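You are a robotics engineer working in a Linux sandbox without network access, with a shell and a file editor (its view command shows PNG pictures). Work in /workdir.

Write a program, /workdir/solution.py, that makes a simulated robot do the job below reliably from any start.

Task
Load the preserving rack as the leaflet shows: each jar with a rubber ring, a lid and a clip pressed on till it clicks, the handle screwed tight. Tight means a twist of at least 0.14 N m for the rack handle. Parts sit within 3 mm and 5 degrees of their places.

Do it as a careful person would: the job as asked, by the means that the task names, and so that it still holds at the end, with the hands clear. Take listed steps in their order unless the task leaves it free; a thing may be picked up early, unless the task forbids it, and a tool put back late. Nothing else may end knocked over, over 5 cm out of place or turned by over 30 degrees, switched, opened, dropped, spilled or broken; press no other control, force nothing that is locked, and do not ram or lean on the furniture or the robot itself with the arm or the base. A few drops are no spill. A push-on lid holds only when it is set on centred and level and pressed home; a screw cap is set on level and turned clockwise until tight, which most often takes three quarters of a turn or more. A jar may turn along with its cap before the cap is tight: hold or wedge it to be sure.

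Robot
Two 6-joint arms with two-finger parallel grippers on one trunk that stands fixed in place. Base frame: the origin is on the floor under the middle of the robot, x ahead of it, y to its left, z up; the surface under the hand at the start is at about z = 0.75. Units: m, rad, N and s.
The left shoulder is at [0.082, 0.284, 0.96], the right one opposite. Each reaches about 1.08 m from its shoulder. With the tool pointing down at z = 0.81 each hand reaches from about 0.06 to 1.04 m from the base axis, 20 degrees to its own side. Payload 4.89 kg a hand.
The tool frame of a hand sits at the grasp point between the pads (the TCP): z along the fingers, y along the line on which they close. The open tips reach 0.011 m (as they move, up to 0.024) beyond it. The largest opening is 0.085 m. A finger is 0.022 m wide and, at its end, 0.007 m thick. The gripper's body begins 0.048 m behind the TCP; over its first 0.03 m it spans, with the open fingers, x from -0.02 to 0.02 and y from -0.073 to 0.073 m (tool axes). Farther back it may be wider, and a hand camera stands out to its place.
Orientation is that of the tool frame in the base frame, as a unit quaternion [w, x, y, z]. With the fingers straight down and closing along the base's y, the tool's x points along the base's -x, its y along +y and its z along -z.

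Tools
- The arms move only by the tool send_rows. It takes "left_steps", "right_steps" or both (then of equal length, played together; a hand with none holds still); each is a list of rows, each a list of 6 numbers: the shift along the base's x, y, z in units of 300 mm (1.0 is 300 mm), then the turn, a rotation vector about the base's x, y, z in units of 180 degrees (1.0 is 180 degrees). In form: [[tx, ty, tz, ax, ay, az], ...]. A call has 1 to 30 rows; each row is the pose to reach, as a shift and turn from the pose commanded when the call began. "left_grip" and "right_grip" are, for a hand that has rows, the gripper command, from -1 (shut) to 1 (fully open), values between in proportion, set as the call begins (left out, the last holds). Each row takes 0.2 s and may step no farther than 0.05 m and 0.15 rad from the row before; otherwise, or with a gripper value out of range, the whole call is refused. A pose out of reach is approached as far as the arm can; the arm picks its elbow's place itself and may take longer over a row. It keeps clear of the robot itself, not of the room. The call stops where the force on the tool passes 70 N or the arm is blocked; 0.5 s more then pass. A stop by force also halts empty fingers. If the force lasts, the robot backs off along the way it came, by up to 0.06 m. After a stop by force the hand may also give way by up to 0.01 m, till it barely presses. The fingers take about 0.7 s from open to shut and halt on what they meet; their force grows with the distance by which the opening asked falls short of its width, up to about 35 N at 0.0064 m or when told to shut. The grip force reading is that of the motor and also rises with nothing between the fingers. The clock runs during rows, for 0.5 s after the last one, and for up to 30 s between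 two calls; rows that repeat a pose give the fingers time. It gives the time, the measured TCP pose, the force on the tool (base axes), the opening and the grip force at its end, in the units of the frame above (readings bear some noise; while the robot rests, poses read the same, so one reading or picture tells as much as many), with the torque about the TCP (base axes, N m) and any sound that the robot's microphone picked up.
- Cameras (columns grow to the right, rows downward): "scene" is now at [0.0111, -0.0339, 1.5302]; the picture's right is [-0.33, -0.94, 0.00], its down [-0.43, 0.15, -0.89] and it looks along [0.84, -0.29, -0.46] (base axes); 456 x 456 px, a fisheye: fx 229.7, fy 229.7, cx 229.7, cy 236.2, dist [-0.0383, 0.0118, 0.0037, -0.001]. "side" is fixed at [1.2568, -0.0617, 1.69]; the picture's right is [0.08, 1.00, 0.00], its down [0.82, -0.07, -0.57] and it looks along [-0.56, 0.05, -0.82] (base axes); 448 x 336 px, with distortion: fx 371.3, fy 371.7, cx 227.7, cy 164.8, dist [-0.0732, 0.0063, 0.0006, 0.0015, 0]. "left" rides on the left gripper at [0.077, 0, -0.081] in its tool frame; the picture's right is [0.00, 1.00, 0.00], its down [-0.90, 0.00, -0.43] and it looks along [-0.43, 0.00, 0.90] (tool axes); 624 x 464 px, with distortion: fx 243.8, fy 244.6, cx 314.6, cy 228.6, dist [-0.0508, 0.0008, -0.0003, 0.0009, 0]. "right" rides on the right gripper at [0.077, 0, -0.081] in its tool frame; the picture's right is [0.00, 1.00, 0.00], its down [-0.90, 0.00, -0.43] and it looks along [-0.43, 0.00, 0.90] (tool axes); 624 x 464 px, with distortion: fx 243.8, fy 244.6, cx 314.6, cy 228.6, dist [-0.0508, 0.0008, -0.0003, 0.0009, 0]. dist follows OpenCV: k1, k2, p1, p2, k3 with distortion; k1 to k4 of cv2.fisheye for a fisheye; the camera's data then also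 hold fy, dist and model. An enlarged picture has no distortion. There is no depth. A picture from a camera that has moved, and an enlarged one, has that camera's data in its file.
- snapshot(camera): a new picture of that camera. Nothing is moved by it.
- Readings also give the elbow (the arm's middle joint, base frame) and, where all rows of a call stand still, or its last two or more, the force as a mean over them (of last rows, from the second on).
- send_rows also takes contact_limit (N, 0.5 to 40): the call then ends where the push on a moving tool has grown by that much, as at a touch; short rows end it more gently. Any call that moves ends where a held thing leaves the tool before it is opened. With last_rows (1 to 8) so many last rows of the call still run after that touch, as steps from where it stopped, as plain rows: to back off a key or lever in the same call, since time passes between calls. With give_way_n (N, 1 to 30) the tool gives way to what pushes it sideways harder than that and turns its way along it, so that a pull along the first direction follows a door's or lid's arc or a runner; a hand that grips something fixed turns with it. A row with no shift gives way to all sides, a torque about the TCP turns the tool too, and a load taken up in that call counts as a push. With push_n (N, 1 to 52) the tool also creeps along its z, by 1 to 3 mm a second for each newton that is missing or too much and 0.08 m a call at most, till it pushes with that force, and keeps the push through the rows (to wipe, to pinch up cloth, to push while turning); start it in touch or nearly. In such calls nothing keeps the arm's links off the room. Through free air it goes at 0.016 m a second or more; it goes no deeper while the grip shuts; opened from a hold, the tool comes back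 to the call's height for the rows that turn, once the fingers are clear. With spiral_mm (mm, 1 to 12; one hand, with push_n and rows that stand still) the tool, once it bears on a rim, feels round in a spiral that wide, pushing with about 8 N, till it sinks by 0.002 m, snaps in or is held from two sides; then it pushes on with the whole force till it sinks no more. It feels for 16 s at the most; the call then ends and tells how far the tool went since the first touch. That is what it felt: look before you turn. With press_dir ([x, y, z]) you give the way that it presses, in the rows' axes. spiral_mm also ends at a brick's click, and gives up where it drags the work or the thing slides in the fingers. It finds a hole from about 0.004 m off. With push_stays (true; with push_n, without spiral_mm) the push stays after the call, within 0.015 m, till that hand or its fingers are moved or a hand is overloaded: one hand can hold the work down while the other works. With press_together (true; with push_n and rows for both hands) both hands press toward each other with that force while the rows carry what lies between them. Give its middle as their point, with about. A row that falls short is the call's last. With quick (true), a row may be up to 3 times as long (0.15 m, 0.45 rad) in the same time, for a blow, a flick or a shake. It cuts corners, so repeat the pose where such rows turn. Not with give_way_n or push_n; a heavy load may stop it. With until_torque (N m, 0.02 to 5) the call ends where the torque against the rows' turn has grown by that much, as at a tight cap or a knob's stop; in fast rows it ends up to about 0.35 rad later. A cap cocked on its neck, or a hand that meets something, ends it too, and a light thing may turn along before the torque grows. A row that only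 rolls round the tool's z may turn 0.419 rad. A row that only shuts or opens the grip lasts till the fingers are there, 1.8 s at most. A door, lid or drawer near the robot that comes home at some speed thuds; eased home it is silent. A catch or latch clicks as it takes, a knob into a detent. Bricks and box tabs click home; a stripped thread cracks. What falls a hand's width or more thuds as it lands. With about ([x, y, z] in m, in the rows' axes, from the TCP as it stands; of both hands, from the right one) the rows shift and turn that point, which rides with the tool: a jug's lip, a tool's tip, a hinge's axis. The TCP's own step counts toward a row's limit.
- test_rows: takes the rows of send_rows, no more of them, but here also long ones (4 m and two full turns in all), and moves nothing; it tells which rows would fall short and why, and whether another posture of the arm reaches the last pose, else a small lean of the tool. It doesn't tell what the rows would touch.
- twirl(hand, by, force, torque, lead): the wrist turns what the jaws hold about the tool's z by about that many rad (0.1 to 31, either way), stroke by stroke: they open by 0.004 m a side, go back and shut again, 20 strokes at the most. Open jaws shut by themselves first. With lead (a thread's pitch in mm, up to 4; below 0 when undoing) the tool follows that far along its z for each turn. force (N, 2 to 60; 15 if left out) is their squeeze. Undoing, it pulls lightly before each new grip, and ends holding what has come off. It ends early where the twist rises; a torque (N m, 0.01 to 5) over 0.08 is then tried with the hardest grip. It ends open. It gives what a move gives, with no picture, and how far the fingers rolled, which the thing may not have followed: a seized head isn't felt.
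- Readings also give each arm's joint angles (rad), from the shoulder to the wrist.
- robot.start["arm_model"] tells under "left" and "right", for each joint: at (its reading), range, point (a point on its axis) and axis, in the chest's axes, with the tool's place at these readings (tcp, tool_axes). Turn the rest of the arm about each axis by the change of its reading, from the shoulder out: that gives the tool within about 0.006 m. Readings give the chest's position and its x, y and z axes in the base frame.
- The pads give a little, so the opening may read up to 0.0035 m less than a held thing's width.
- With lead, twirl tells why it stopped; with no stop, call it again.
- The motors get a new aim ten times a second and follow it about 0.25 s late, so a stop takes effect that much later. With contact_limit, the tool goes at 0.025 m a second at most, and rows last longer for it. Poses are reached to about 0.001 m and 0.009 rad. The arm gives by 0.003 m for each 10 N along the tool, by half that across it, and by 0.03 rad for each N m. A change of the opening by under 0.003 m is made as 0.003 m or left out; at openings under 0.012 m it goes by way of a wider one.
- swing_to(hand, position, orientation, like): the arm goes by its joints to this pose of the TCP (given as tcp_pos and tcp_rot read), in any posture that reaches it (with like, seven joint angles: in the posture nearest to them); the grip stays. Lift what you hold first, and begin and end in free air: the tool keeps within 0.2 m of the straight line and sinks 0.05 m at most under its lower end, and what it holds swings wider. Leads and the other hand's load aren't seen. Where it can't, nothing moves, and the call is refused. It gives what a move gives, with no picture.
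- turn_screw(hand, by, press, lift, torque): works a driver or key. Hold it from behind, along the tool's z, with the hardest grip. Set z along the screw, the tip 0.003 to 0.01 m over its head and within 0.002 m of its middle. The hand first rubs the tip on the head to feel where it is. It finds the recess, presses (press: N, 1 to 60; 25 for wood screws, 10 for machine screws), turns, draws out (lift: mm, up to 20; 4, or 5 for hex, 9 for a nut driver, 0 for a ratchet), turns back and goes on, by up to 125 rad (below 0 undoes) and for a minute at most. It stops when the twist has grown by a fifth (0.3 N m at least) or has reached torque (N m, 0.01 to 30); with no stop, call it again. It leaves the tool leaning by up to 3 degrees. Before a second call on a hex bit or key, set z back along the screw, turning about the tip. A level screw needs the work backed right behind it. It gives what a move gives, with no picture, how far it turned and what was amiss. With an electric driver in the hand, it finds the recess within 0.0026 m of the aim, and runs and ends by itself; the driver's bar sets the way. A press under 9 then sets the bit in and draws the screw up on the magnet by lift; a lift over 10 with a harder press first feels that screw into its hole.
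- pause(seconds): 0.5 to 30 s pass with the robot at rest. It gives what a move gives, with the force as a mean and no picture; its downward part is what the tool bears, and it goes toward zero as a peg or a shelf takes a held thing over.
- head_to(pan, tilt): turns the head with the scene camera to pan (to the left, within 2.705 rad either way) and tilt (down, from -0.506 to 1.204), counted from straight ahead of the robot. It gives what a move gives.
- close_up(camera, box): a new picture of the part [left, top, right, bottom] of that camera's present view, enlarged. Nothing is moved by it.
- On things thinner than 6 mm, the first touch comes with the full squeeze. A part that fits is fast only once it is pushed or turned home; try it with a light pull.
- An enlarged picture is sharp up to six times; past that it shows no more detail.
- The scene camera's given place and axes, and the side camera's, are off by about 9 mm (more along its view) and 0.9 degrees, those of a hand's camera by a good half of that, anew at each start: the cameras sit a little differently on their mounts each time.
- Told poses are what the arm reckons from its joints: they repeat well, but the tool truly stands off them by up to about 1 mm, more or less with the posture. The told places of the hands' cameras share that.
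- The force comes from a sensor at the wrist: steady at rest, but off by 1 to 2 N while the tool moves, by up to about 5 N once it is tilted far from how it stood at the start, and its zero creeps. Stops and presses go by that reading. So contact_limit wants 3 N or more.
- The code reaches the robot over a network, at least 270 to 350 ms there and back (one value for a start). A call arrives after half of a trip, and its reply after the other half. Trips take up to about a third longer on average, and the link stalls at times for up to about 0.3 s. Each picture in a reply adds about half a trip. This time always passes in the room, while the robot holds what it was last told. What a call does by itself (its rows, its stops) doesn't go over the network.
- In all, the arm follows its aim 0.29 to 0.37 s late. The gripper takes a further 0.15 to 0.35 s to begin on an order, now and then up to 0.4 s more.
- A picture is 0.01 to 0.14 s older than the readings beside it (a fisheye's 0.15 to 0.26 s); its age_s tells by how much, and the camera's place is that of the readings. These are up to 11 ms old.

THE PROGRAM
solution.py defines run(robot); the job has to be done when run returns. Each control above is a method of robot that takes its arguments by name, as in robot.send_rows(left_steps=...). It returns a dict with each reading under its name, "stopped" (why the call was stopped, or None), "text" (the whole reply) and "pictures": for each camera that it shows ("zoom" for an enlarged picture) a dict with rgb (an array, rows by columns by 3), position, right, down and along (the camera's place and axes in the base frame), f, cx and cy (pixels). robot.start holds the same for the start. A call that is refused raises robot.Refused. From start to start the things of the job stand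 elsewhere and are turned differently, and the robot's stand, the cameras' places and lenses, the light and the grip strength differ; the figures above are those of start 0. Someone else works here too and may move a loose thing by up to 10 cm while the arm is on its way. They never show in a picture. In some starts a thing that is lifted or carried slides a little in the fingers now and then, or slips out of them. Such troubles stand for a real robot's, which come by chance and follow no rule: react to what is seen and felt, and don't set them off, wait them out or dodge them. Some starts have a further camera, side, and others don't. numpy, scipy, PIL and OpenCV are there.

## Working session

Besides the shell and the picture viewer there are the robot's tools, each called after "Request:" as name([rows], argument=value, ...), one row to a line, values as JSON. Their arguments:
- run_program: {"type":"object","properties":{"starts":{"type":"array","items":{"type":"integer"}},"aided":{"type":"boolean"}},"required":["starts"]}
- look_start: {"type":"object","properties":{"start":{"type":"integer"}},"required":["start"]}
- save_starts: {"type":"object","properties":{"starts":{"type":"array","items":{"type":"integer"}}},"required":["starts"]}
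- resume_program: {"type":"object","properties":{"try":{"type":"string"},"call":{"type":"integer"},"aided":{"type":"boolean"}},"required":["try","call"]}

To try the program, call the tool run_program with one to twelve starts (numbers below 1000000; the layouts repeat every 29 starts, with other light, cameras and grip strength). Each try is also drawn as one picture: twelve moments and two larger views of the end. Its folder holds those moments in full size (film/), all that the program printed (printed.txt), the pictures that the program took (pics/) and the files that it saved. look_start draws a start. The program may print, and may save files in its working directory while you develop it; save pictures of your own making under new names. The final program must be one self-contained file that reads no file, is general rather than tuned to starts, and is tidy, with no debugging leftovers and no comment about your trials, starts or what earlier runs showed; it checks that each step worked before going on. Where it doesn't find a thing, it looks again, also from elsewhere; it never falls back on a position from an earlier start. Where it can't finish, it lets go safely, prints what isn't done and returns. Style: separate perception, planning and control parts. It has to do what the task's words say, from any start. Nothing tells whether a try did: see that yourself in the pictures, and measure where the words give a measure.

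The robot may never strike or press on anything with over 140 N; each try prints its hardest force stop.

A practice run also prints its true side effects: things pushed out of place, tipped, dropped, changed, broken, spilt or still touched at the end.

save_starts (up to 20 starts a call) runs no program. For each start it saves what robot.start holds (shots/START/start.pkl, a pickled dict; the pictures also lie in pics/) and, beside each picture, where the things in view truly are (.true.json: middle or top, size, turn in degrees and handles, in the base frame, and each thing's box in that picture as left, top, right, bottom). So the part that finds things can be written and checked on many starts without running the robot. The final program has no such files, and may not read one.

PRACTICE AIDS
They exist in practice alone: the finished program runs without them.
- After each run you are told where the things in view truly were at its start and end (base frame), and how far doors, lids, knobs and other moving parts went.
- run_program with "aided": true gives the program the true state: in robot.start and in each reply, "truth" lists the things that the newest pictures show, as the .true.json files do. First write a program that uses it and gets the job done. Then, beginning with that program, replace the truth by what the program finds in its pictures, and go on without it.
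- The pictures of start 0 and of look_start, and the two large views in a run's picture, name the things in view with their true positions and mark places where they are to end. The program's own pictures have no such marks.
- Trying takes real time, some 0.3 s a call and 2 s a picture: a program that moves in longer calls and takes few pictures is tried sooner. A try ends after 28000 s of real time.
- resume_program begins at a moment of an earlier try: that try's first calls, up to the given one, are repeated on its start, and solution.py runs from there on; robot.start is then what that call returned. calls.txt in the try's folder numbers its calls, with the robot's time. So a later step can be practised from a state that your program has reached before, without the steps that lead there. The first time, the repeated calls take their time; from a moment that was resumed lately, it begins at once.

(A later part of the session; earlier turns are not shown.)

View /workdir/dev/a.png

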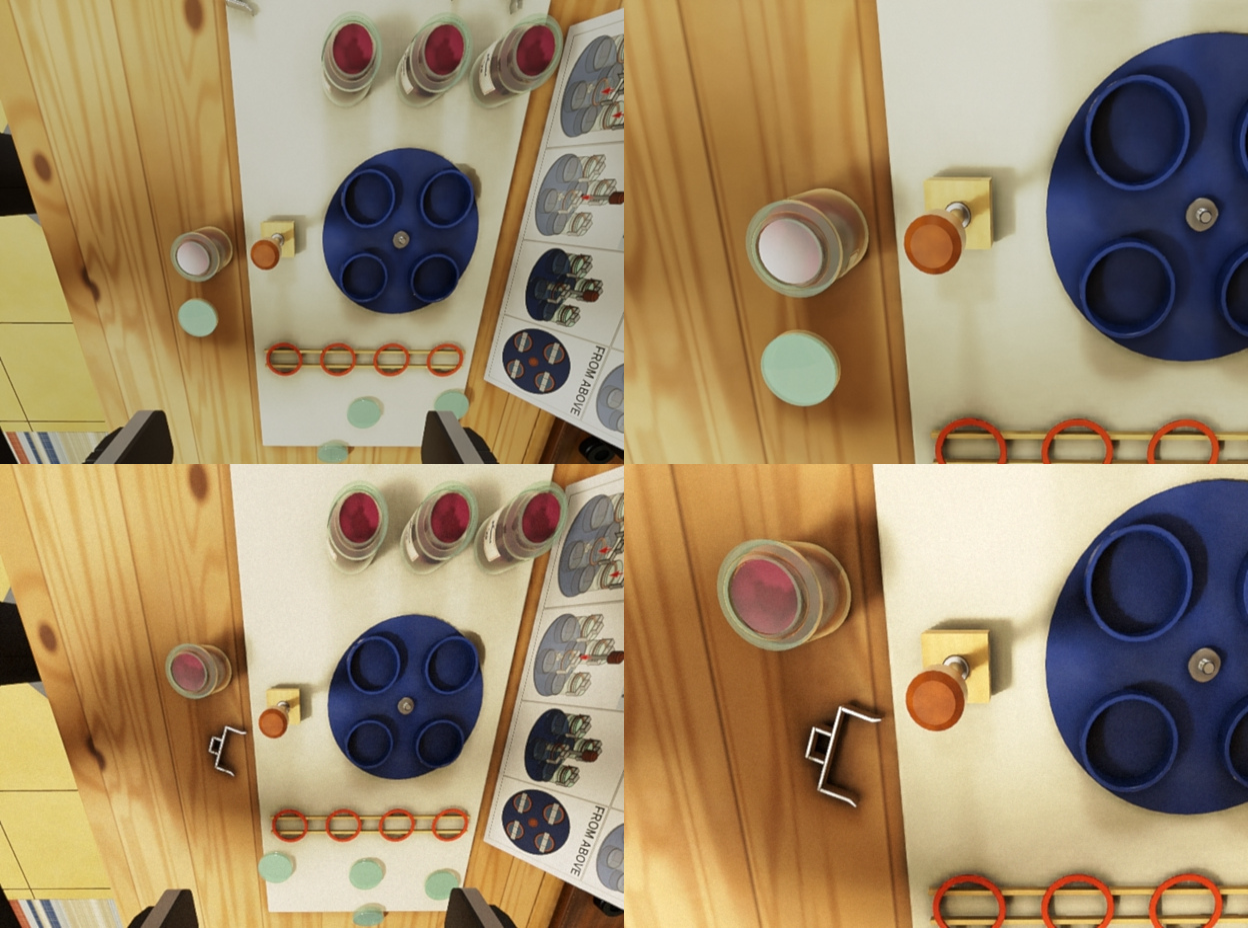

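```bash
cd /workdir/dev; ls; wc -l src/*.py; cat src/10_geometry.py src/20_shapes.py src/25_kit.py
```

```text
a.png
b.png
ba0.py
ba1.py
build.py
c.png
cal2.py
cal3.py
cal4.py
cals011.pkl
d.png
debug.py
e.png
env.py
exp_survey.py
fcal.py
fing.npy
fit0.py
h.png
j.png
layouts.py
lg.sh
lib0.py
m1.png
m2.png
mont.py
old.py
pics.py
rackcal.pkl
rp.py
show.py
simplan.py
src
sv.py
view.py
x_handle.py
x_survey.py
   95 src/10_geometry.py
  104 src/20_shapes.py
  168 src/25_kit.py
  226 src/30_view.py
  253 src/32_locate.py
  246 src/34_scene.py
   77 src/40_kinematics.py
   77 src/42_grips.py
  190 src/44_planner.py
  145 src/50_arm.py
  277 src/60_job.py
 1858 total
"""Loads the preserving rack: four jars, each with ring, lid and clip, then the handle.

Parts of this file: geometry, perception, planning, control and the task itself.
Units are metres, radians and newtons; a pose is a 4 x 4 matrix in the base frame.
"""
import contextlib
import copy
import functools
import itertools
from dataclasses import dataclass, field, replace

import cv2
import numpy as np
from scipy.spatial.transform import Rotation

# ======================================================================================
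# Geometry
# ======================================================================================
MM = 1e-3
DEG = np.pi / 180
X, Y, Z = np.eye(3)


def frame(position=(0, 0, 0), turn=(0, 0, 0)):
    """The pose with this position and rotation vector."""
    pose = np.eye(4)
    pose[:3, :3] = cv2.Rodrigues(np.asarray(turn, float))[0]
    pose[:3, 3] = position
    return pose


def turned(turn):
    return frame(turn=turn)


def shifted(pose, shift):
    pose = pose.copy()
    pose[..., :3, 3] += shift
    return pose


def inverse(pose):
    return np.linalg.inv(pose)


def carry(pose, points):
    """Points given in the pose's own axes, in the base frame (for one pose or many)."""
    return points @ np.swapaxes(pose[..., :3, :3], -1, -2) + pose[..., None, :3, 3]


def difference(start, end):
    """Shift and rotation vector, in base axes, that lead from one pose to the other."""
    turn = Rotation.from_matrix(end[:3, :3] @ start[:3, :3].T).as_rotvec()
    return end[:3, 3] - start[:3, 3], turn


def nudged(pose, shift, turn):
    """The pose shifted, and turned about its own origin, in base axes."""
    result = shifted(pose, shift)
    result[:3, :3] = turned(turn)[:3, :3] @ pose[:3, :3]
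    return result


def between(start, end, share):
    shift, turn = difference(start, end)
    return nudged(start, share * shift, share * turn)


def norm(vectors):
    return np.linalg.norm(vectors, axis=-1)


def unit(vectors):
    return vectors / (norm(vectors)[..., None] + 1e-12)


def dot(a, b):
    return np.sum(a * b, axis=-1)


def angle(a, b):
    return np.arccos(np.clip(dot(unit(a), unit(b)), -1, 1))


def grid(*axes):
    return np.stack(np.meshgrid(*axes, indexing="ij"), -1).reshape(-1, len(axes))


def pointing(position, z_axis, x_hint):
    """The pose with this z axis whose x axis comes nearest to the hint."""
    z = unit(np.asarray(z_axis, float))
    y = unit(np.cross(z, x_hint))
    pose = frame(position)
    pose[:3, :3] = np.column_stack([np.cross(y, z), y, z])
    return pose


class Solids:
    """A set of boxes and cylinders; a cylinder's axis is its own z."""

    def __init__(self, poses=(), halves=(), round_=()):
        self.poses = np.reshape(poses, (-1, 4, 4))
        self.halves = np.reshape(halves, (-1, 3))
        self.round = np.array(round_, bool)

    def __add__(self, other):
        return Solids(np.r_[self.poses, other.poses], np.r_[self.halves, other.halves],
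                      np.r_[self.round, other.round])

    def at(self, pose):
        return Solids(pose @ self.poses, self.halves, self.round)

    def grown(self, margin):
        return Solids(self.poses, self.halves + margin, self.round)

    def near(self, point, distance):
        keep = norm(self.poses[:, :3, 3] - point) < distance + norm(self.halves)
        return Solids(self.poses[keep], self.halves[keep], self.round[keep])

    def _local(self, points):
        return (points - self.poses[:, None, :3, 3]) @ self.poses[:, :3, :3]

    def distance(self, points, most=0.03):
        """Signed distance from each point to the nearest solid, capped at `most`."""
        flat = points.reshape(-1, 3)
        result = np.full(len(flat), most)
        low, high = flat.min(0) - most, flat.max(0) + most
        for pose, half, is_round in zip(self.poses, self.halves, self.round):
            span = np.abs(pose[:3, :3]) @ half
            if np.any(pose[:3, 3] - span > high) or np.any(pose[:3, 3] + span < low):
                continue
            local = np.abs((flat - pose[:3, 3]) @ pose[:3, :3])
            out = local - half
            if is_round:
                out[:, 0], out[:, 1] = np.hypot(local[:, 0], local[:, 1]) - half[0], -1
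            inside = np.minimum(np.maximum(np.maximum(out[:, 0], out[:, 1]), out[:, 2]), 0)
            out = np.maximum(out, 0)
            result = np.minimum(result, np.sqrt(np.einsum("ij,ij->i", out, out)) + inside)
        return result.reshape(points.shape[:-1])

    def hide(self, points, eye):
        """Whether a solid lies between each point and the eye."""
        start = self._local(points)
        way = self._local(eye[None]) - start + 1e-12
        ends = np.stack([-self.halves[:, None] - start, self.halves[:, None] - start]) / way
        enter, leave = ends.min(0).max(-1), ends.max(0).min(-1)
        a, b = dot(way[..., :2], way[..., :2]), dot(way[..., :2], start[..., :2])
        c = dot(start[..., :2], start[..., :2]) - self.halves[:, :1] ** 2
        root = np.sqrt(np.maximum(b * b - a * c, 0))
        enter = np.where(self.round[:, None], np.maximum(enter, (-b - root) / a), enter)
        leave = np.where(self.round[:, None], np.minimum(leave, (-b + root) / a), leave)
        return np.any(np.minimum(leave, 1) > np.maximum(enter, 0), axis=0)

    def surface(self, step):
        """Points all over the solids' surfaces, about a step apart."""
        result = []
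        for pose, half, is_round in zip(self.poses, self.halves, self.round):
            if is_round:
                heights = np.linspace(-half[2], half[2], int(2 * half[2] / step) + 2)
                count = max(8, int(2 * np.pi * half[0] / step))
                points = np.concatenate([circle(half[0], z, count)[:, :3] for z in heights])
            else:
                points = grid(*[np.linspace(-h, h, int(2 * h / step) + 2) for h in half])
                points = points[np.any(np.abs(points) > half - 1e-9, axis=1)]
            result.append(carry(pose, points))
        return np.concatenate(result)


def box(x, y, z):
    """The box between the two limits given for each axis."""
    limits = np.array([x, y, z], float)
    return Solids(frame(limits.mean(1)), np.ptp(limits, axis=1) / 2, [False])


def cylinder(radius, low, high):
    return Solids(frame((0, 0, (low + high) / 2)), (radius, radius, (high - low) / 2), [True])


def union(solids):
    return sum(solids, Solids())


def circle(radius, height, count=72):
    """Edge samples round the z axis: each row holds a point and the tangent there."""
    turn = np.arange(count) * 2 * np.pi / count
    c, s = np.cos(turn), np.sin(turn)
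    return np.column_stack([radius * c, radius * s, height + 0 * c, -s, c, 0 * c])


def segment(start, end, step=1.5 * MM):
    """Edge samples along a straight line."""
    start, end = np.array(start, float), np.array(end, float)
    count = max(1, round(norm(end - start) / step))
    points = start + (np.arange(count)[:, None] + 0.5) / count * (end - start)
    return np.column_stack([points, np.tile(unit(end - start), (count, 1))])


def carry_edges(pose, edges):
    return np.column_stack([carry(pose, edges[:, :3]), edges[:, 3:] @ pose[:3, :3].T])


# ======================================================================================
# What the parts and the hand look like
# ======================================================================================
ANY_COLOUR = np.eye(3) * 0.65
LIGHT_AND_BLUE = np.array([[0.3, 0.5, 0.2], [-1, 0, 1]])
HUE = np.array([[-1.5, 1.5, 0], [0, -0.7, 0.7]])
RED_ON_GREEN = np.array([[0.6, -0.6, 0]])


@dataclass(eq=False)
class Look:
    """The edges that a camera sees of a thing, as edge samples in the thing's axes."""
    edges: np.ndarray = field(default_factory=lambda: np.zeros((0, 6)))
    opaque: Solids = Solids()       # what hides some of them
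    near: tuple = ()                # radius and height (mm) of rims that show toward the eye
    far: tuple = ()                 # and of those that show away from it
    walls: tuple = ()               # radius and height (mm) of both ends of round walls

    def seen_from(self, eye):
        bearing, distance = np.arctan2(eye[1], eye[0]), norm(eye[:2])
        edges = [self.edges]
        for sign, circles in ((1, self.near), (-1, self.far)):
            for radius, height in np.reshape(circles, (-1, 2)) * MM:
                rim = circle(radius, height)
                edges.append(rim[sign * dot(rim[:, :2], eye[:2] - rim[:, :2]) > 0])
        for radius, low, top_radius, high in np.reshape(self.walls, (-1, 4)) * MM:
            if distance > 1.2 * radius:
                for turn in bearing + np.arccos(radius / distance) * np.array([-1, 1]):
                    out = np.array([np.cos(turn), np.sin(turn), 0])
                    edges.append(segment(radius * out + low * Z, top_radius * out + high * Z))
        edges = np.concatenate(edges)
        end_on = np.abs(dot(edges[:, 3:], unit(eye - edges[:, :3]))) > 0.97
        return edges[~end_on & ~self.opaque.hide(edges[:, :3], eye)]


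@dataclass(eq=False)
class Kind:
    """A sort of thing. Its z axis is up when it is in its place."""
    name: str
    solids: Solids                  # what a hand can run into
    looks: tuple                    # how it looks from above and, if that differs, from the side
    contrast: np.ndarray            # the colour differences in which its edges show
    round: bool = True

    def __post_init__(self):
        self.points = self.solids.surface(6 * MM)
        self.radius = norm(self.points).max()


@dataclass(eq=False)
class Thing:
    kind: Kind
    pose: np.ndarray
    score: float = 0.0              # how well the picture bore it out, up to 1

    @property
    def position(self):
        return self.pose[:3, 3]

    @property
    def tilt(self):
        return angle(self.pose[:3, 2], Z)

    @property
    def solids(self):
        return self.kind.solids.at(self.pose)


def rims(*circles, count=72):
    return np.concatenate([circle(radius * MM, z * MM, count) for radius, z in circles])


def cylinders(*sizes):
    return union(cylinder(*np.multiply(size, MM)) for size in sizes)


def boxes(*sizes):
    return union(box(*np.multiply(size, MM)) for size in sizes)


def lines(*ends):
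    return np.concatenate([segment(*np.multiply(pair, MM)) for pair in ends])


def make_clip():
    """A steel U with flared legs; the bridge runs along x and carries a loop to hold."""
    outside = [(0, 20.4), (11, 20.4), (11, 7.2), (30.1, 7.2), (30.1, -15), (32, -20.2)]
    inside = [(0, 5.6), (28.6, 5.6), (28.6, -15)]
    loop = [(0, 18.8), (9, 18.8), (9, 7.2)]
    ends = []
    for side in (-1, 1):
        for path, y in itertools.product((outside, inside, loop), (-7, 7)):
            ends += [[(side * x, y, z) for x, z in pair] for pair in zip(path, path[1:])]
        ends += [[(side * x, y, z) for y in (-7, 7)] for x, z in outside[1::2]]
    width = (-7, 7)
    legs = boxes(((28.6, 30.1), width, (-20.4, 7)), ((-30.1, -28.6), width, (-20.4, 7)),
                 ((-30.1, 30.1), width, (5.6, 7.2)))
    sheets = boxes(((9, 11), width, (7, 20.4)), ((-11, -9), width, (7, 20.4)),
                   ((-11, 11), width, (18.8, 20.4)))
    look = Look(lines(*ends), (legs + sheets).grown(-0.1 * MM))
    return Kind("clip", legs + boxes(((-11, 11), width, (7, 20.4))), (look,), ANY_COLOUR, False)


def make_rack():
    """A round plate with four wells; the origin is in the middle of the plate's top."""
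    well = rims((28.2, 20.2), (30.8, 20.2))
    edges = [carry_edges(frame(place), well) for place in WELLS]
    edges += [rims((100, 0), count=180), rims((10.1, 6.3))]
    cups = union(cylinder(30.8 * MM, 0, 20.2 * MM).at(frame(place)) for place in WELLS)
    look = Look(np.concatenate(edges), cups.grown(-0.2 * MM))
    return Kind("rack", cylinders((100, -5, 0), (10, 0, 6), (3, 0, 20)) + cups, (look,),
                ANY_COLOUR, False)


def make_open_fingers():
    """The edges of the wide open fingers that the hand's own camera sees, in tool axes."""
    half = np.array([
        [(11.41, 43.77, -24.92), (11.41, 43.83, 5)], [(11.41, 48.78, -24.92), (11.41, 48.84, 5)],
        [(11.41, 44.63, -26.92), (11.41, 48.04, -26.92)], [(-5, 42.2, 10.16), (5, 42.2, 10.16)],
        [(-10.11, 42.14, -20), (-10.11, 42.2, 5)], [(11, 44.33, 7.59), (11, 48.04, 7.59)],
        [(10.66, 6, -48.82), (10.66, 14.32, -48.82)],
        [(10.16, 15.32, -48.82), (4.66, 16.67, -48.82)]]) * MM
    edges = [segment(*pair, 0.7 * MM) for pair in np.r_[half, half * (1, -1, 1)]]
    pivot = frame(CAMERA_MOUNT[:3, 3])
    datum = pivot @ frame((0.78 * MM, 0, -0.24 * MM), -0.3 * DEG * Y) @ inverse(pivot)
    look = Look(carry_edges(datum, np.concatenate(edges)))
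    return Kind("fingers", boxes(((-11, 11), (-49, 49), (-49, 11))), (look,), ANY_COLOUR, False)


CAMERA_MOUNT = pointing((0.077, 0, -0.0814), (-np.sin(25.5 * DEG), 0, np.cos(25.5 * DEG)), Y)
WELLS = grid((1, -1), (1, -1), (0,)) * 46.1 * MM
PLUMS = cylinders((24, -37, 17), (17, 17, 36.8))
JAR = Kind("jar", cylinders((27, -42, 33), (21.5, 33, 42)), (
    Look(np.r_[rims((17.55, 37.2), (17.8, 42), count=120), rims((27, 33), (21.5, 40))], PLUMS,
         near=((27, 26.5), (25, 25), (27.1, -39)), walls=((27, -39, 27, 17),)),
    Look(rims((24.4, -37.7), (17.55, 37.2), (20, 42), (27, 33)), PLUMS, walls=(
        (24.6, -37, 24.6, 16), (24.6, 16, 17.6, 26), (17.6, 26, 17.6, 37), (27, -39, 27, 17),
        (27, 27, 27, 33), (21.5, 33, 21.5, 40)))), LIGHT_AND_BLUE)
RING = Kind("ring", cylinders((27, -1.5, 1.5)), (
    Look(near=((27, -1), (22.2, 1)), far=((27, 1), (22.2, -1))),), RED_ON_GREEN)
LID = Kind("lid", cylinders((27, -6.5, 6.5)), (
    Look(near=((27, 2.5),), far=((27, 6.5),)),), HUE)
HANDLE = Kind("handle", cylinders((14, -12, 15), (5, -100, -12), (8, -119.6, -99.6)), (
    Look(np.r_[rims((14, 11), (10, 15), (14, -12)), rims((8, -99.6), (8, -119.6), count=48)],
         cylinders((13.8, -11.8, 11), (4.9, -99, -12), (7.9, -119.5, -99.7)),
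         walls=((14, -12, 14, 11), (5, -99, 5, -12), (8, -119, 8, -100))),), ANY_COLOUR)
CLIP, RACK, OPEN_FINGERS = make_clip(), make_rack(), make_open_fingers()


def fingertip(opening):
    """How far the fingertips reach beyond the TCP; they swing on links."""
    return np.sqrt(0.0575 ** 2 - (opening / 2 - 0.0057) ** 2) - 0.033


def gripper_solids(opening):
    """The fingers and the palm at this opening, in tool axes."""
    pad, tip = opening / 2 / MM, fingertip(opening) / MM
    finger = [((-11, 11), (pad, pad + 7), (tip - 12, tip)),
              ((-11, 11), (pad, pad + 13), (tip - 40, tip - 12)),
              ((-18, 18), (pad, pad + 28), (tip - 62, tip - 40))]
    mirrored = [(x, (-y[1], -y[0]), z) for x, y, z in finger]
    return boxes(*finger, *mirrored, ((-20, 20), (-66, 66), (-95, -48)))


WRIST_AND_CAMERA = cylinders((40, -200, -90)) + boxes(((38, 98), (-18, 18), (-125, -82)),
                                                      ((-55, -31), (-17, 17), (-121, -82)))
```

```bash
cd /workdir/dev; cat src/30_view.py src/32_locate.py
```

```text
# ======================================================================================
# Perception
# ======================================================================================
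TABLE_TOP = 0.750
FEWEST_SAMPLES = 12


class View:
    """An enlarged picture of a hand camera, with the camera's corrected pose."""

    def __init__(self, picture, mount=CAMERA_MOUNT, cover=Solids()):
        told = pointing(picture["position"], picture["along"], picture["right"])
        self.tool = told @ inverse(CAMERA_MOUNT)
        self.pose = self.tool @ mount
        self.eye = self.pose[:3, 3]
        self.cover = cover.at(self.tool)
        self.focal, self.centre = picture["f"], np.array([picture["cx"], picture["cy"]])
        rgb = cv2.GaussianBlur(np.asarray(picture["rgb"], np.float32), (0, 0), 0.8)
        self.log = np.log(rgb + 12)
        self.size = np.array(rgb.shape[1::-1])
        self.target = self.on_level(self.size / 2, TABLE_TOP)
        self._fields = {}

    def behind(self, solids):
        """The same view, with these solids hiding what is behind them."""
        view = copy.copy(self)
        view.cover = self.cover + solids
        return view

    def project(self, points):
        local = (points - self.eye) @ self.pose[:3, :3]
        return local[..., :2] / np.maximum(local[..., 2:], 0.01) * self.focal + self.centre

    def project_edges(self, points, tangents):
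        """The pixels of edge samples, and the edges' normals in the picture."""
        pixels = self.project(points)
        along = unit(self.project(points + tangents * 1e-4) - pixels)
        return pixels, along[..., ::-1] * (-1, 1)

    def on_level(self, pixels, height):
        """Where the rays through these pixels meet a level plane."""
        flat = (np.asarray(pixels, float) - self.centre) / self.focal
        rays = np.concatenate([flat, np.ones_like(flat[..., :1])], -1) @ self.pose[:3, :3].T
        return self.eye + rays * (height - self.eye[2]) / np.minimum(rays[..., 2:], -0.05)

    def shows(self, points, border=4):
        pixels = self.project(points)
        return np.all((pixels > border) & (pixels < self.size - 1 - border), axis=-1)

    def pixel_size(self, point):
        return max((point - self.eye) @ self.pose[:3, 2], 0.01) / self.focal

    def edge_field(self, kind, grain, point):
        """Edge directions as doubled angles, in cells of about `grain` metres at the point.

        Returns the field and a cell's size in pixels."""
        cell = 2 ** (max(0, round(2 * np.log2(grain / self.pixel_size(point)))) / 2)
        key = kind.contrast.tobytes(), cell
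        if key not in self._fields:
            image = cv2.resize(cv2.transform(self.log, kind.contrast), None, fx=1 / cell,
                               fy=1 / cell, interpolation=cv2.INTER_AREA)
            gx, gy = (np.atleast_3d(cv2.Sobel(image, cv2.CV_32F, 1 - k, k)) / 8 for k in (0, 1))
            xx, yy, xy = dot(gx, gx), dot(gy, gy), dot(gx, gy)
            doubled = np.dstack([xx - yy, 2 * xy]) / (xx + yy + 0.025 ** 2)[..., None]
            self._fields[key] = cv2.GaussianBlur(doubled, (0, 0), 1.0)
        return self._fields[key], cell


def sample(image, pixels, border=cv2.BORDER_REPLICATE):
    """The image's values at a 2-d array of pixel positions."""
    return cv2.remap(image, pixels.astype(np.float32), None, cv2.INTER_LINEAR, borderMode=border)


def doubled(normals):
    x, y = normals[..., 0], normals[..., 1]
    return np.stack([x * x - y * y, 2 * x * y], -1)


def facing_edges(kind, pose, view):
    """The edge samples on the camera's side of a thing, in the thing's own axes."""
    eye = carry(inverse(pose), view.eye[None])[0]
    return kind.looks[-1 if angle(eye, Z) > 66 * DEG else 0].seen_from(eye)


def outline(kind, pose, view, every=1):
    """Those of them that this view should show."""
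    edges = facing_edges(kind, pose, view)[::every]
    points = carry(pose, edges[:, :3])
    return edges[view.shows(points) & ~view.cover.hide(points, view.eye)]


def agreement(kind, poses, edges, view, grain):
    """For each pose and sample, how well an edge of the picture lies along it, and its normal."""
    image, cell = view.edge_field(kind, grain, poses[0, :3, 3])
    tangents = edges[:, 3:] @ np.swapaxes(poses[:, :3, :3], 1, 2)
    pixels, normals = view.project_edges(carry(poses, edges[:, :3]), tangents)
    seen = sample(image, (pixels + 0.5) / cell - 0.5, cv2.BORDER_CONSTANT)
    return dot(seen, doubled(normals)), normals


def rate(kind, pose, view, grain=0.3 * MM):
    """How well the picture bears out the thing. It takes edges that run in all directions."""
    edges = outline(kind, pose, view)
    if len(edges) < FEWEST_SAMPLES:
        return 0.0
    (support,), (normals,) = agreement(kind, pose[None], edges, view, grain)
    weights = (normals @ circle(1, 0, 16)[:8, :2].T) ** 2
    weakest = np.min(support @ weights / weights.sum(0))
    shown = len(edges) / len(facing_edges(kind, pose, view))
    return (support.mean() + 2 * weakest) / 3 * min(1, shown / 0.5)


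def scan(kind, poses, view, radius, grain=1.0 * MM):
    """Slides each pose across the picture by up to `radius`; gives them best first."""
    image, cell = view.edge_field(kind, grain, poses[0][:3, 3])
    reach = int(radius / view.pixel_size(poses[0][:3, 3]) / cell) + 1
    windows = np.lib.stride_tricks.sliding_window_view(
        np.pad(image, ((reach, reach + 1), (reach, reach + 1), (0, 0))), (2 * reach + 1,) * 2, (0, 1))
    results = []
    for pose in poses:
        edges = carry_edges(pose, outline(kind, pose, view, every=2))
        if len(edges) < FEWEST_SAMPLES:
            continue
        pixels, normals = view.project_edges(edges[:, :3], edges[:, 3:])
        column, row = np.rint((pixels + 0.5) / cell - 0.5).astype(int).T
        scores = np.tensordot(doubled(normals).astype(np.float32), windows[row, column], 2)
        slide = (np.array(np.unravel_index(scores.argmax(), scores.shape))[::-1] - reach) * cell
        place = view.on_level(view.project(pose[:3, 3]) + slide, pose[2, 3])
        results.append(Thing(kind, shifted(pose, place - pose[:3, 3]), scores.max() / len(edges)))
    return sorted(results, key=lambda thing: -thing.score)


def freedom(shifts=(), turns=()):
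    """Ways in which a pose may change, each as large as is likely: rows of shift and turn."""
    return np.array([[*way, 0, 0, 0] for way in shifts] + [[0, 0, 0, *way] for way in turns])


def search(kind, pose, view, ways, grain, ground=None, rounds=7, count=240):
    """Cross-entropy search for the pose whose edges agree best with the picture.

    With `ground` given, the thing has to rest on it."""
    edges = outline(kind, pose, view, every=2)
    if len(edges) < FEWEST_SAMPLES:
        return pose
    if ground is not None:
        underside = kind.points[np.argsort(ground.distance(carry(pose, kind.points)))[:160:2]]
    random = np.random.default_rng(0)
    mean, spread = np.zeros(len(ways)), np.eye(len(ways))
    for _ in range(rounds):
        tries = random.multivariate_normal(mean, spread, count)
        changes = tries @ ways
        poses = shifted(np.tile(pose, (count, 1, 1)), changes[:, :3])
        poses[:, :3, :3] = Rotation.from_rotvec(changes[:, 3:]).as_matrix() @ pose[:3, :3]
        scores = agreement(kind, poses, edges, view, grain)[0].mean(-1) - 0.002 * dot(tries, tries)
        if ground is not None:
            scores -= unrest(ground, carry(poses, underside))
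        best = tries[np.argsort(-scores)[:count // 10]]
        mean, spread = best.mean(0), 0.25 * spread + 0.75 * np.cov(best.T)
    change = mean @ ways
    return nudged(pose, change[:3], change[3:])


def unrest(ground, points):
    """The penalty for a thing with these surface points if it floats or is sunk."""
    return 0.02 * np.maximum(np.abs(ground.distance(points).min(-1)) / MM - 1, 0)


def edge_gaps(kind, view, pixels, normals, reach):
    """How many pixels along its normal each sample is from an edge, and whether it has one."""
    steps = np.arange(-reach - 1.5, reach + 1.6, 0.5)
    across = pixels[:, None] + steps[:, None] * normals[:, None]
    along = 1.5 * normals[:, None, ::-1] * (-1, 1)
    profile = sum(sample(view.log, across + k * along) for k in (-1, 0, 1)) / 3 @ kind.contrast.T
    slope = norm(profile[:, 2:] - profile[:, :-2])
    before, here, after = slope[:, :-2], slope[:, 1:-1], slope[:, 2:]
    peaks = (here >= before) & (here > after) & (here > 0.015)
    merit = peaks * np.sqrt(here) * np.exp(-0.5 * (steps[2:-2] / (0.6 * reach)) ** 2)
    best = np.arange(len(pixels)), merit.argmax(1)
    bend = np.minimum(before[best] - 2 * here[best] + after[best], -1e-9)
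    return steps[2:-2][best[1]] + 0.25 * (before[best] - after[best]) / bend, merit[best] > 0


def fit(kind, pose, views, ways, reaches=(1.2 * MM, 0.8 * MM, 0.5 * MM, 0.4 * MM)):
    """Draws the thing's edges onto the nearest edges in the pictures, by least squares."""
    total = np.zeros(len(ways))
    for reach in reaches:
        slopes, gaps = [np.zeros((0, len(ways)))], [np.zeros(0)]
        for view in views:
            edges = carry_edges(pose, outline(kind, pose, view))
            if len(edges) < FEWEST_SAMPLES:
                continue
            points, size = edges[:, :3], view.pixel_size(pose[:3, 3])
            pixels, normals = view.project_edges(points, edges[:, 3:])
            window = max(2.0, reach / size)
            gap, found = edge_gaps(kind, view, pixels, normals, window)
            motion = ways[:, None, :3] + np.cross(ways[:, None, 3:], points - pose[:3, 3])
            slope = dot(view.project(points + 1e-3 * motion) - pixels, normals).T * 1e3
            slopes.append(slope[found] * 4 / window)
            gaps.append(gap[found] * 4 / window)
        slopes, gaps, step = np.concatenate(slopes), np.concatenate(gaps), np.zeros(len(ways))
        for _ in range(8):
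            weighted = slopes.T * 0.2 / (1 + (gaps - slopes @ step) ** 2)
            step = np.linalg.solve(weighted @ slopes + np.eye(len(ways)), weighted @ gaps - total)
        total += step
        change = step @ ways
        pose = nudged(pose, change[:3], change[3:])
    return pose


def calibrate(views):
    """Where the camera truly sits on its hand, from pictures of the open fingers.

    The first view shows both fingers. Returns the mount and how well the fingers fit."""
    tool = views[0].tool
    axes = tool[:3, :3].T
    depths = [shifted(tool, views[0].pose[:3, 2] * depth) for depth in np.arange(-20, 21, 1.5) * MM]
    results = []
    for guess in scan(OPEN_FINGERS, depths, views[0], 16 * MM, 0.5 * MM)[:5]:
        pose = search(OPEN_FINGERS, guess.pose, views[0],
                      freedom(axes * 1.5 * MM, axes * 0.7 * DEG), 0.4 * MM)
        pose = fit(OPEN_FINGERS, pose, views, freedom(axes * 5 * MM, axes * 2 * DEG),
                   np.array([0.8, 0.6, 0.4, 0.3, 0.2, 0.2]) * MM)
        results.append((inverse(pose) @ views[0].pose, rate(OPEN_FINGERS, pose, views[0], 0.1 * MM)))
    return max(results, key=lambda result: result[1])


BOARD_THICKNESS = 12 * MM
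RACK_THICKNESS = 5 * MM
RAIL_HEIGHT = 7 * MM
PERCHES = np.array([5, 40, 90]) * MM                    # heights of what juts from the board
BOARD_SIDES = np.array([(-0.2, 0.13), (-0.339, 0.339)])  # from the middle of the rack
WORKSPACE = np.array([(0.36, -0.72), (1.12, 0.52)])
STANDS = {RING: boxes(((-42, 42), (-14, 14), (0, 7))),
          HANDLE: boxes(((-20, 20), (-20, 20), (0, 20)))}
# The scores from which a match is worth a closer look, and from which it is believed.
LEAST_GLIMPSE = {JAR: 0.38, LID: 0.45, RING: 0.45, CLIP: 0.3, HANDLE: 0.4}
LEAST_SCORE = {JAR: 0.36, LID: 0.52, RING: 0.45, CLIP: 0.37, HANDLE: 0.35, RACK: 0.5}
LEVEL_WAYS = freedom([X * 2 * MM, Y * 2 * MM], [Z * 5 * DEG])


class Bench:
    """What stays put: the table, the board under the rack, and the leaflet behind the board."""

    def __init__(self, rack):
        self.origin = shifted(rack, -RACK_THICKNESS * Z)
        self.board_top = self.origin[2, 3]
        self.table_top = self.board_top - BOARD_THICKNESS
        self.board = box(*BOARD_SIDES, (-0.1, 0)).at(self.origin)
        self.ground = box((-1, 3), (-2, 2), (self.table_top - 0.1, self.table_top)) + self.board
        back = BOARD_SIDES[0, 1]
        leaflet = frame((back + 0.02, 0, -BOARD_THICKNESS), Y * 25 * DEG)
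        self.backdrop = (box((0, 0.1), (-0.22, 0.24), (0, 0.31)).at(leaflet)
                         + box((back + 0.15, 1), (-1, 1), (-0.1, 0.4))).at(self.origin)
        self.stands = Solids()      # of the rings and the handle

    def add_stand(self, thing):
        place = [*thing.position[:2], self.board_top]
        self.stands += STANDS[thing.kind].at(shifted(self.origin, place - self.origin[:3, 3]))

    def local(self, points):
        return (points - self.origin[:3, 3]) @ self.origin[:3, :3]

    def inside_board(self, points):
        """How far inside the board's outline each point lies; negative outside."""
        flat = self.local(points)[..., :2]
        return np.minimum(flat - BOARD_SIDES[:, 0], BOARD_SIDES[:, 1] - flat).min(-1)

    def outside_rack(self, points):
        """How far outside the rack's outline each point lies; negative inside."""
        return norm(self.local(points)[..., :2]) - 0.1

    def before_leaflet(self, points):
        local = self.local(points)
        beside = np.abs(local[..., 1]) > 0.24
        return local[..., 0] < BOARD_SIDES[0, 1] + np.where(beside, 0.12, 0.025)

    def white(self, view):
        """The board's colour in this view, from its palest places; None if little of it shows."""
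        points = carry(self.origin, grid(*[np.arange(*side, 0.01) for side in BOARD_SIDES], [0]))
        points = points[view.shows(points) & ~view.cover.hide(points, view.eye)]
        if len(points) < 100:
            return None
        colours = sample(view.log, view.project(points)[None])[0]
        return np.median(colours[colours[:, 2] >= np.percentile(colours[:, 2], 70)], axis=0)


def tipped(tilt, count):
    """Postures of a round thing with this tilt in degrees, toward all sides."""
    return [turned(way[:3] * tilt * DEG) for way in circle(1, 0, count)]


@functools.cache
def level_postures(kind):
    """The ways in which a thing stands or lies on a level surface."""
    if kind is CLIP:
        headings = [turned(Z * turn * DEG) for turn in range(0, 360, 10)]
        return headings[:18] + [heading @ turned(X * 90 * DEG) for heading in headings]
    return [np.eye(4)] + {JAR: tipped(90, 36), HANDLE: tipped(87.4, 72)}.get(kind, [])


@functools.cache
def leaning_postures(kind):
    """The ways in which a thing leans on a low edge."""
    if kind is CLIP:
        return [lying @ turned(way * 24 * DEG)
                for lying in level_postures(CLIP)[18:] for way in (X, -X, Z, -Z)]
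    if kind is HANDLE:
        return tipped(80, 72) + tipped(95, 72)
    return tipped(15, 8) + tipped(75, 24) + tipped(105, 24) if kind is JAR else tipped(20, 8)


def set_down(kind, postures, view, spot, height):
    """These postures on the line of sight to the spot, with their lowest points at that height."""
    poses = np.array(postures)
    rises = -carry(poses, kind.points)[..., 2].min(-1, keepdims=True)
    return shifted(poses, view.on_level(view.project(spot), height + rises))


def perched(kind, view, spot, bench):
    """Poses in which a thing may have come to rest on the rack."""
    steep = tipped(45, 16) if kind.round else []
    postures = level_postures(kind) + leaning_postures(kind) + steep
    return np.concatenate([set_down(kind, postures, view, spot, bench.board_top + height)
                           for height in PERCHES])


def free_ways(kind, pose, view, across, deep, turn):
    """All the ways a thing can move, but for a round thing's spin."""
    sight = pointing(0 * Z, pose[:3, 3] - view.eye, view.pose[:3, 0])[:3, :3].T
    axes = pose[:3, :3].T[:2 if kind.round else 3]
    return freedom(sight * [[across], [across], [deep]], axes * turn)


def refine(kind, pose, view, ways):
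    """The thing fitted to the picture, moving only in these ways."""
    pose = search(kind, pose, view, ways, 0.7 * MM, rounds=5, count=40 * len(ways))
    pose = fit(kind, pose, [view], ways)
    return Thing(kind, pose, rate(kind, pose, view))


def would_topple(ground, points):
    """Whether a thing with these surface points bears on the ground on one side only."""
    gaps = ground.distance(points)
    feet = (points - points.mean(0))[gaps < gaps.min() + 2.5 * MM, :2]
    return (feet @ unit(feet.mean(0))).min() > 5 * MM


def refine_freely(kind, pose, view, ground=None):
    """The thing fitted to the picture in any posture; resting on the ground, if given."""
    for grain, size in ((1.0 * MM, 1), (0.5 * MM, 0.5)):
        ways = free_ways(kind, pose, view, 1.5 * MM, 6 * MM, 8 * DEG) * size
        pose = search(kind, pose, view, ways, grain, ground)
    deep = 4 * MM if ground is None else 0.3 * MM
    pose = fit(kind, pose, [view], free_ways(kind, pose, view, 2 * MM, deep, 4 * DEG))
    points, penalty = carry(pose, kind.points), 0.08
    if ground is not None and not would_topple(ground, points):
        penalty = min(0.02 + unrest(ground, points), 0.3)
    return Thing(kind, pose, rate(kind, pose, view) - penalty)


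def best_of(things):
    return max((thing for thing in things if thing), key=lambda thing: thing.score, default=None)


def glimpse(kind, view, spot, bench):
    """A quick score for there being a thing of this kind near the spot."""
    if bench.outside_rack(spot) < 0:
        guesses = perched(kind, view, spot, bench)
    else:
        height = bench.board_top if bench.inside_board(spot) > 0 else bench.table_top
        postures = level_postures(kind) + leaning_postures(kind)[::3]
        guesses = set_down(kind, postures, view, spot, height)
    return max((rate(kind, guess.pose, view, 1 * MM)
                for guess in scan(kind, guesses, view, 0.028)[:5]), default=0)


def match_level(kind, view, spot, radius, bench):
    """Matches near the spot for a thing that rests on the table, the board or the rails."""
    inside, span = bench.inside_board(spot), radius + kind.radius
    heights = [bench.board_top] * int(inside > -span) + [bench.table_top] * int(inside < span)
    if kind is RING and inside > 0:
        heights.append(bench.board_top + RAIL_HEIGHT)
    guesses = []
    for height in heights:
        poses = set_down(kind, level_postures(kind), view, spot, height)
        guesses += [guess for guess in scan(kind, poses, view, radius)[:4] if guess.score > 0.15 and (
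            bench.inside_board(guess.position) > -9 * MM if height > bench.table_top
            else bench.inside_board(carry(guess.pose, kind.points)).max() < 6 * MM)]
    matches = [refine(kind, guess.pose, view, LEVEL_WAYS[:2 if kind.round and guess.tilt < DEG else 3])
               for guess in sorted(guesses, key=lambda thing: -thing.score)[:3]]
    if kind is JAR and matches and best_of(matches).tilt > 45 * DEG:
        both_ways = [nudged(best_of(matches).pose, 0 * Z, Z * turn) for turn in (0, np.pi)]
        matches += [refine(kind, guess.pose, view, LEVEL_WAYS)
                    for guess in scan(kind, both_ways, view, 0.015)]
    return matches


def match_leaning(kind, view, spot, radius, bench, clutter):
    """Matches near the spot for a thing that leans on the board's edge or on other things."""
    ground = bench.ground + clutter
    if bench.outside_rack(spot) < 0.02:
        poses = perched(kind, view, spot, bench)
    elif abs(bench.inside_board(spot)) < radius + kind.radius:
        poses = set_down(kind, leaning_postures(kind), view, spot, bench.table_top)
    elif clutter.distance(spot, 1) < kind.radius:
        poses = set_down(kind, leaning_postures(kind), view, spot, bench.board_top)
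    else:
        return []
    guesses = [guess for guess in scan(kind, poses, view, radius)[:12] if guess.score > 0.15]
    for guess in guesses:
        guess.score -= min(unrest(bench.board + clutter, carry(guess.pose, kind.points)), 0.3) / 2
    return [refine_freely(kind, guess.pose, view, ground)
            for guess in sorted(guesses, key=lambda thing: -thing.score)[:3]]


def locate(kind, view, spot, radius, bench, clutter):
    """The best match near this spot for a thing at rest, or None."""
    view = view.behind(clutter)
    return best_of(match_level(kind, view, spot, radius, bench)
                   + match_leaning(kind, view, spot, radius, bench, clutter))


def hint(kind, view, white):
    """A rough map of where in the picture things of this kind may be."""
    red, green, blue = np.moveaxis(view.log - np.float32(white), -1, 0)
    if kind is CLIP:
        corners = cv2.cornerMinEigenVal(green, int(0.008 / view.pixel_size(view.target)) + 2)
        return np.minimum(np.sqrt(np.maximum(corners, 0)) * 25, 1)
    if kind is JAR:
        likely = (green < -0.45) & (blue - green > -0.15) & (blue - red < 0.12) & (green > -2.4)
    elif kind is LID:
        likely = (green - red > 0.07) & (green - blue > 0)
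    elif kind is RACK:
        likely = blue - red > 0.4
    else:
        likely = (red - green > 0.5) & (blue - green < -0.15)
    return likely.astype(np.float32)


def has_colour(thing, view, white):
    """Whether the picture has the thing's colour within its outline; steel has none."""
    if thing.kind is CLIP:
        return True
    inner = thing.kind.points * {RING: 0.92, LID: 0.5, JAR: 0.4, HANDLE: 0.1}[thing.kind]
    pixels = view.project(carry(thing.pose, inner))
    return sample(hint(thing.kind, view, white), pixels[None]).mean() > 0.3


def candidates(kind, view, white, bench=None):
    """Spots in the open where a thing of this kind may be, the likeliest first."""
    pixels = grid(np.arange(0, view.size[1], 4), np.arange(0, view.size[0], 4))[:, ::-1] + 1.5
    height = TABLE_TOP + {JAR: 0.055, HANDLE: 0.08}.get(kind, 0.017)
    spots = view.on_level(pixels, height)
    allowed = np.all((spots[:, :2] > WORKSPACE[0]) & (spots[:, :2] < WORKSPACE[1]), axis=1)
    allowed &= ~view.cover.grown(3 * MM).hide(view.on_level(pixels, height - 0.017), view.eye)
    if bench is not None:
        allowed &= bench.before_leaflet(spots)
    shape = -(-view.size[::-1] // 4)
    likely = cv2.resize(hint(kind, view, white), tuple(shape[::-1]), interpolation=cv2.INTER_AREA)
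    blur = (0.04 if kind is RACK else 0.013) / (4 * view.pixel_size(view.target))
    likely = cv2.GaussianBlur(likely * allowed.reshape(shape), (0, 0), blur).ravel()
    found = []
    while likely.max() > 0.08 and len(found) < 24:
        found.append(spots[likely.argmax()])
        likely[norm(spots - found[-1]) < (0.12 if kind is RACK else 0.036)] = 0
    return found


def find_rack(view):
    """The rack, turned so that its x axis points away from the robot, or None."""
    results = []
    for spot in candidates(RACK, view, np.zeros(3))[:2]:
        guesses = [frame((*spot[:2], TABLE_TOP + BOARD_THICKNESS + RACK_THICKNESS), Z * turn)
                   for turn in np.arange(-42, 45, 6) * DEG]
        results += [refine(RACK, guess.pose, view, LEVEL_WAYS)
                    for guess in scan(RACK, guesses, view, 0.04, 2 * MM)[:1]]
    return best_of(rack for rack in results if rack.score > LEAST_SCORE[RACK])
```

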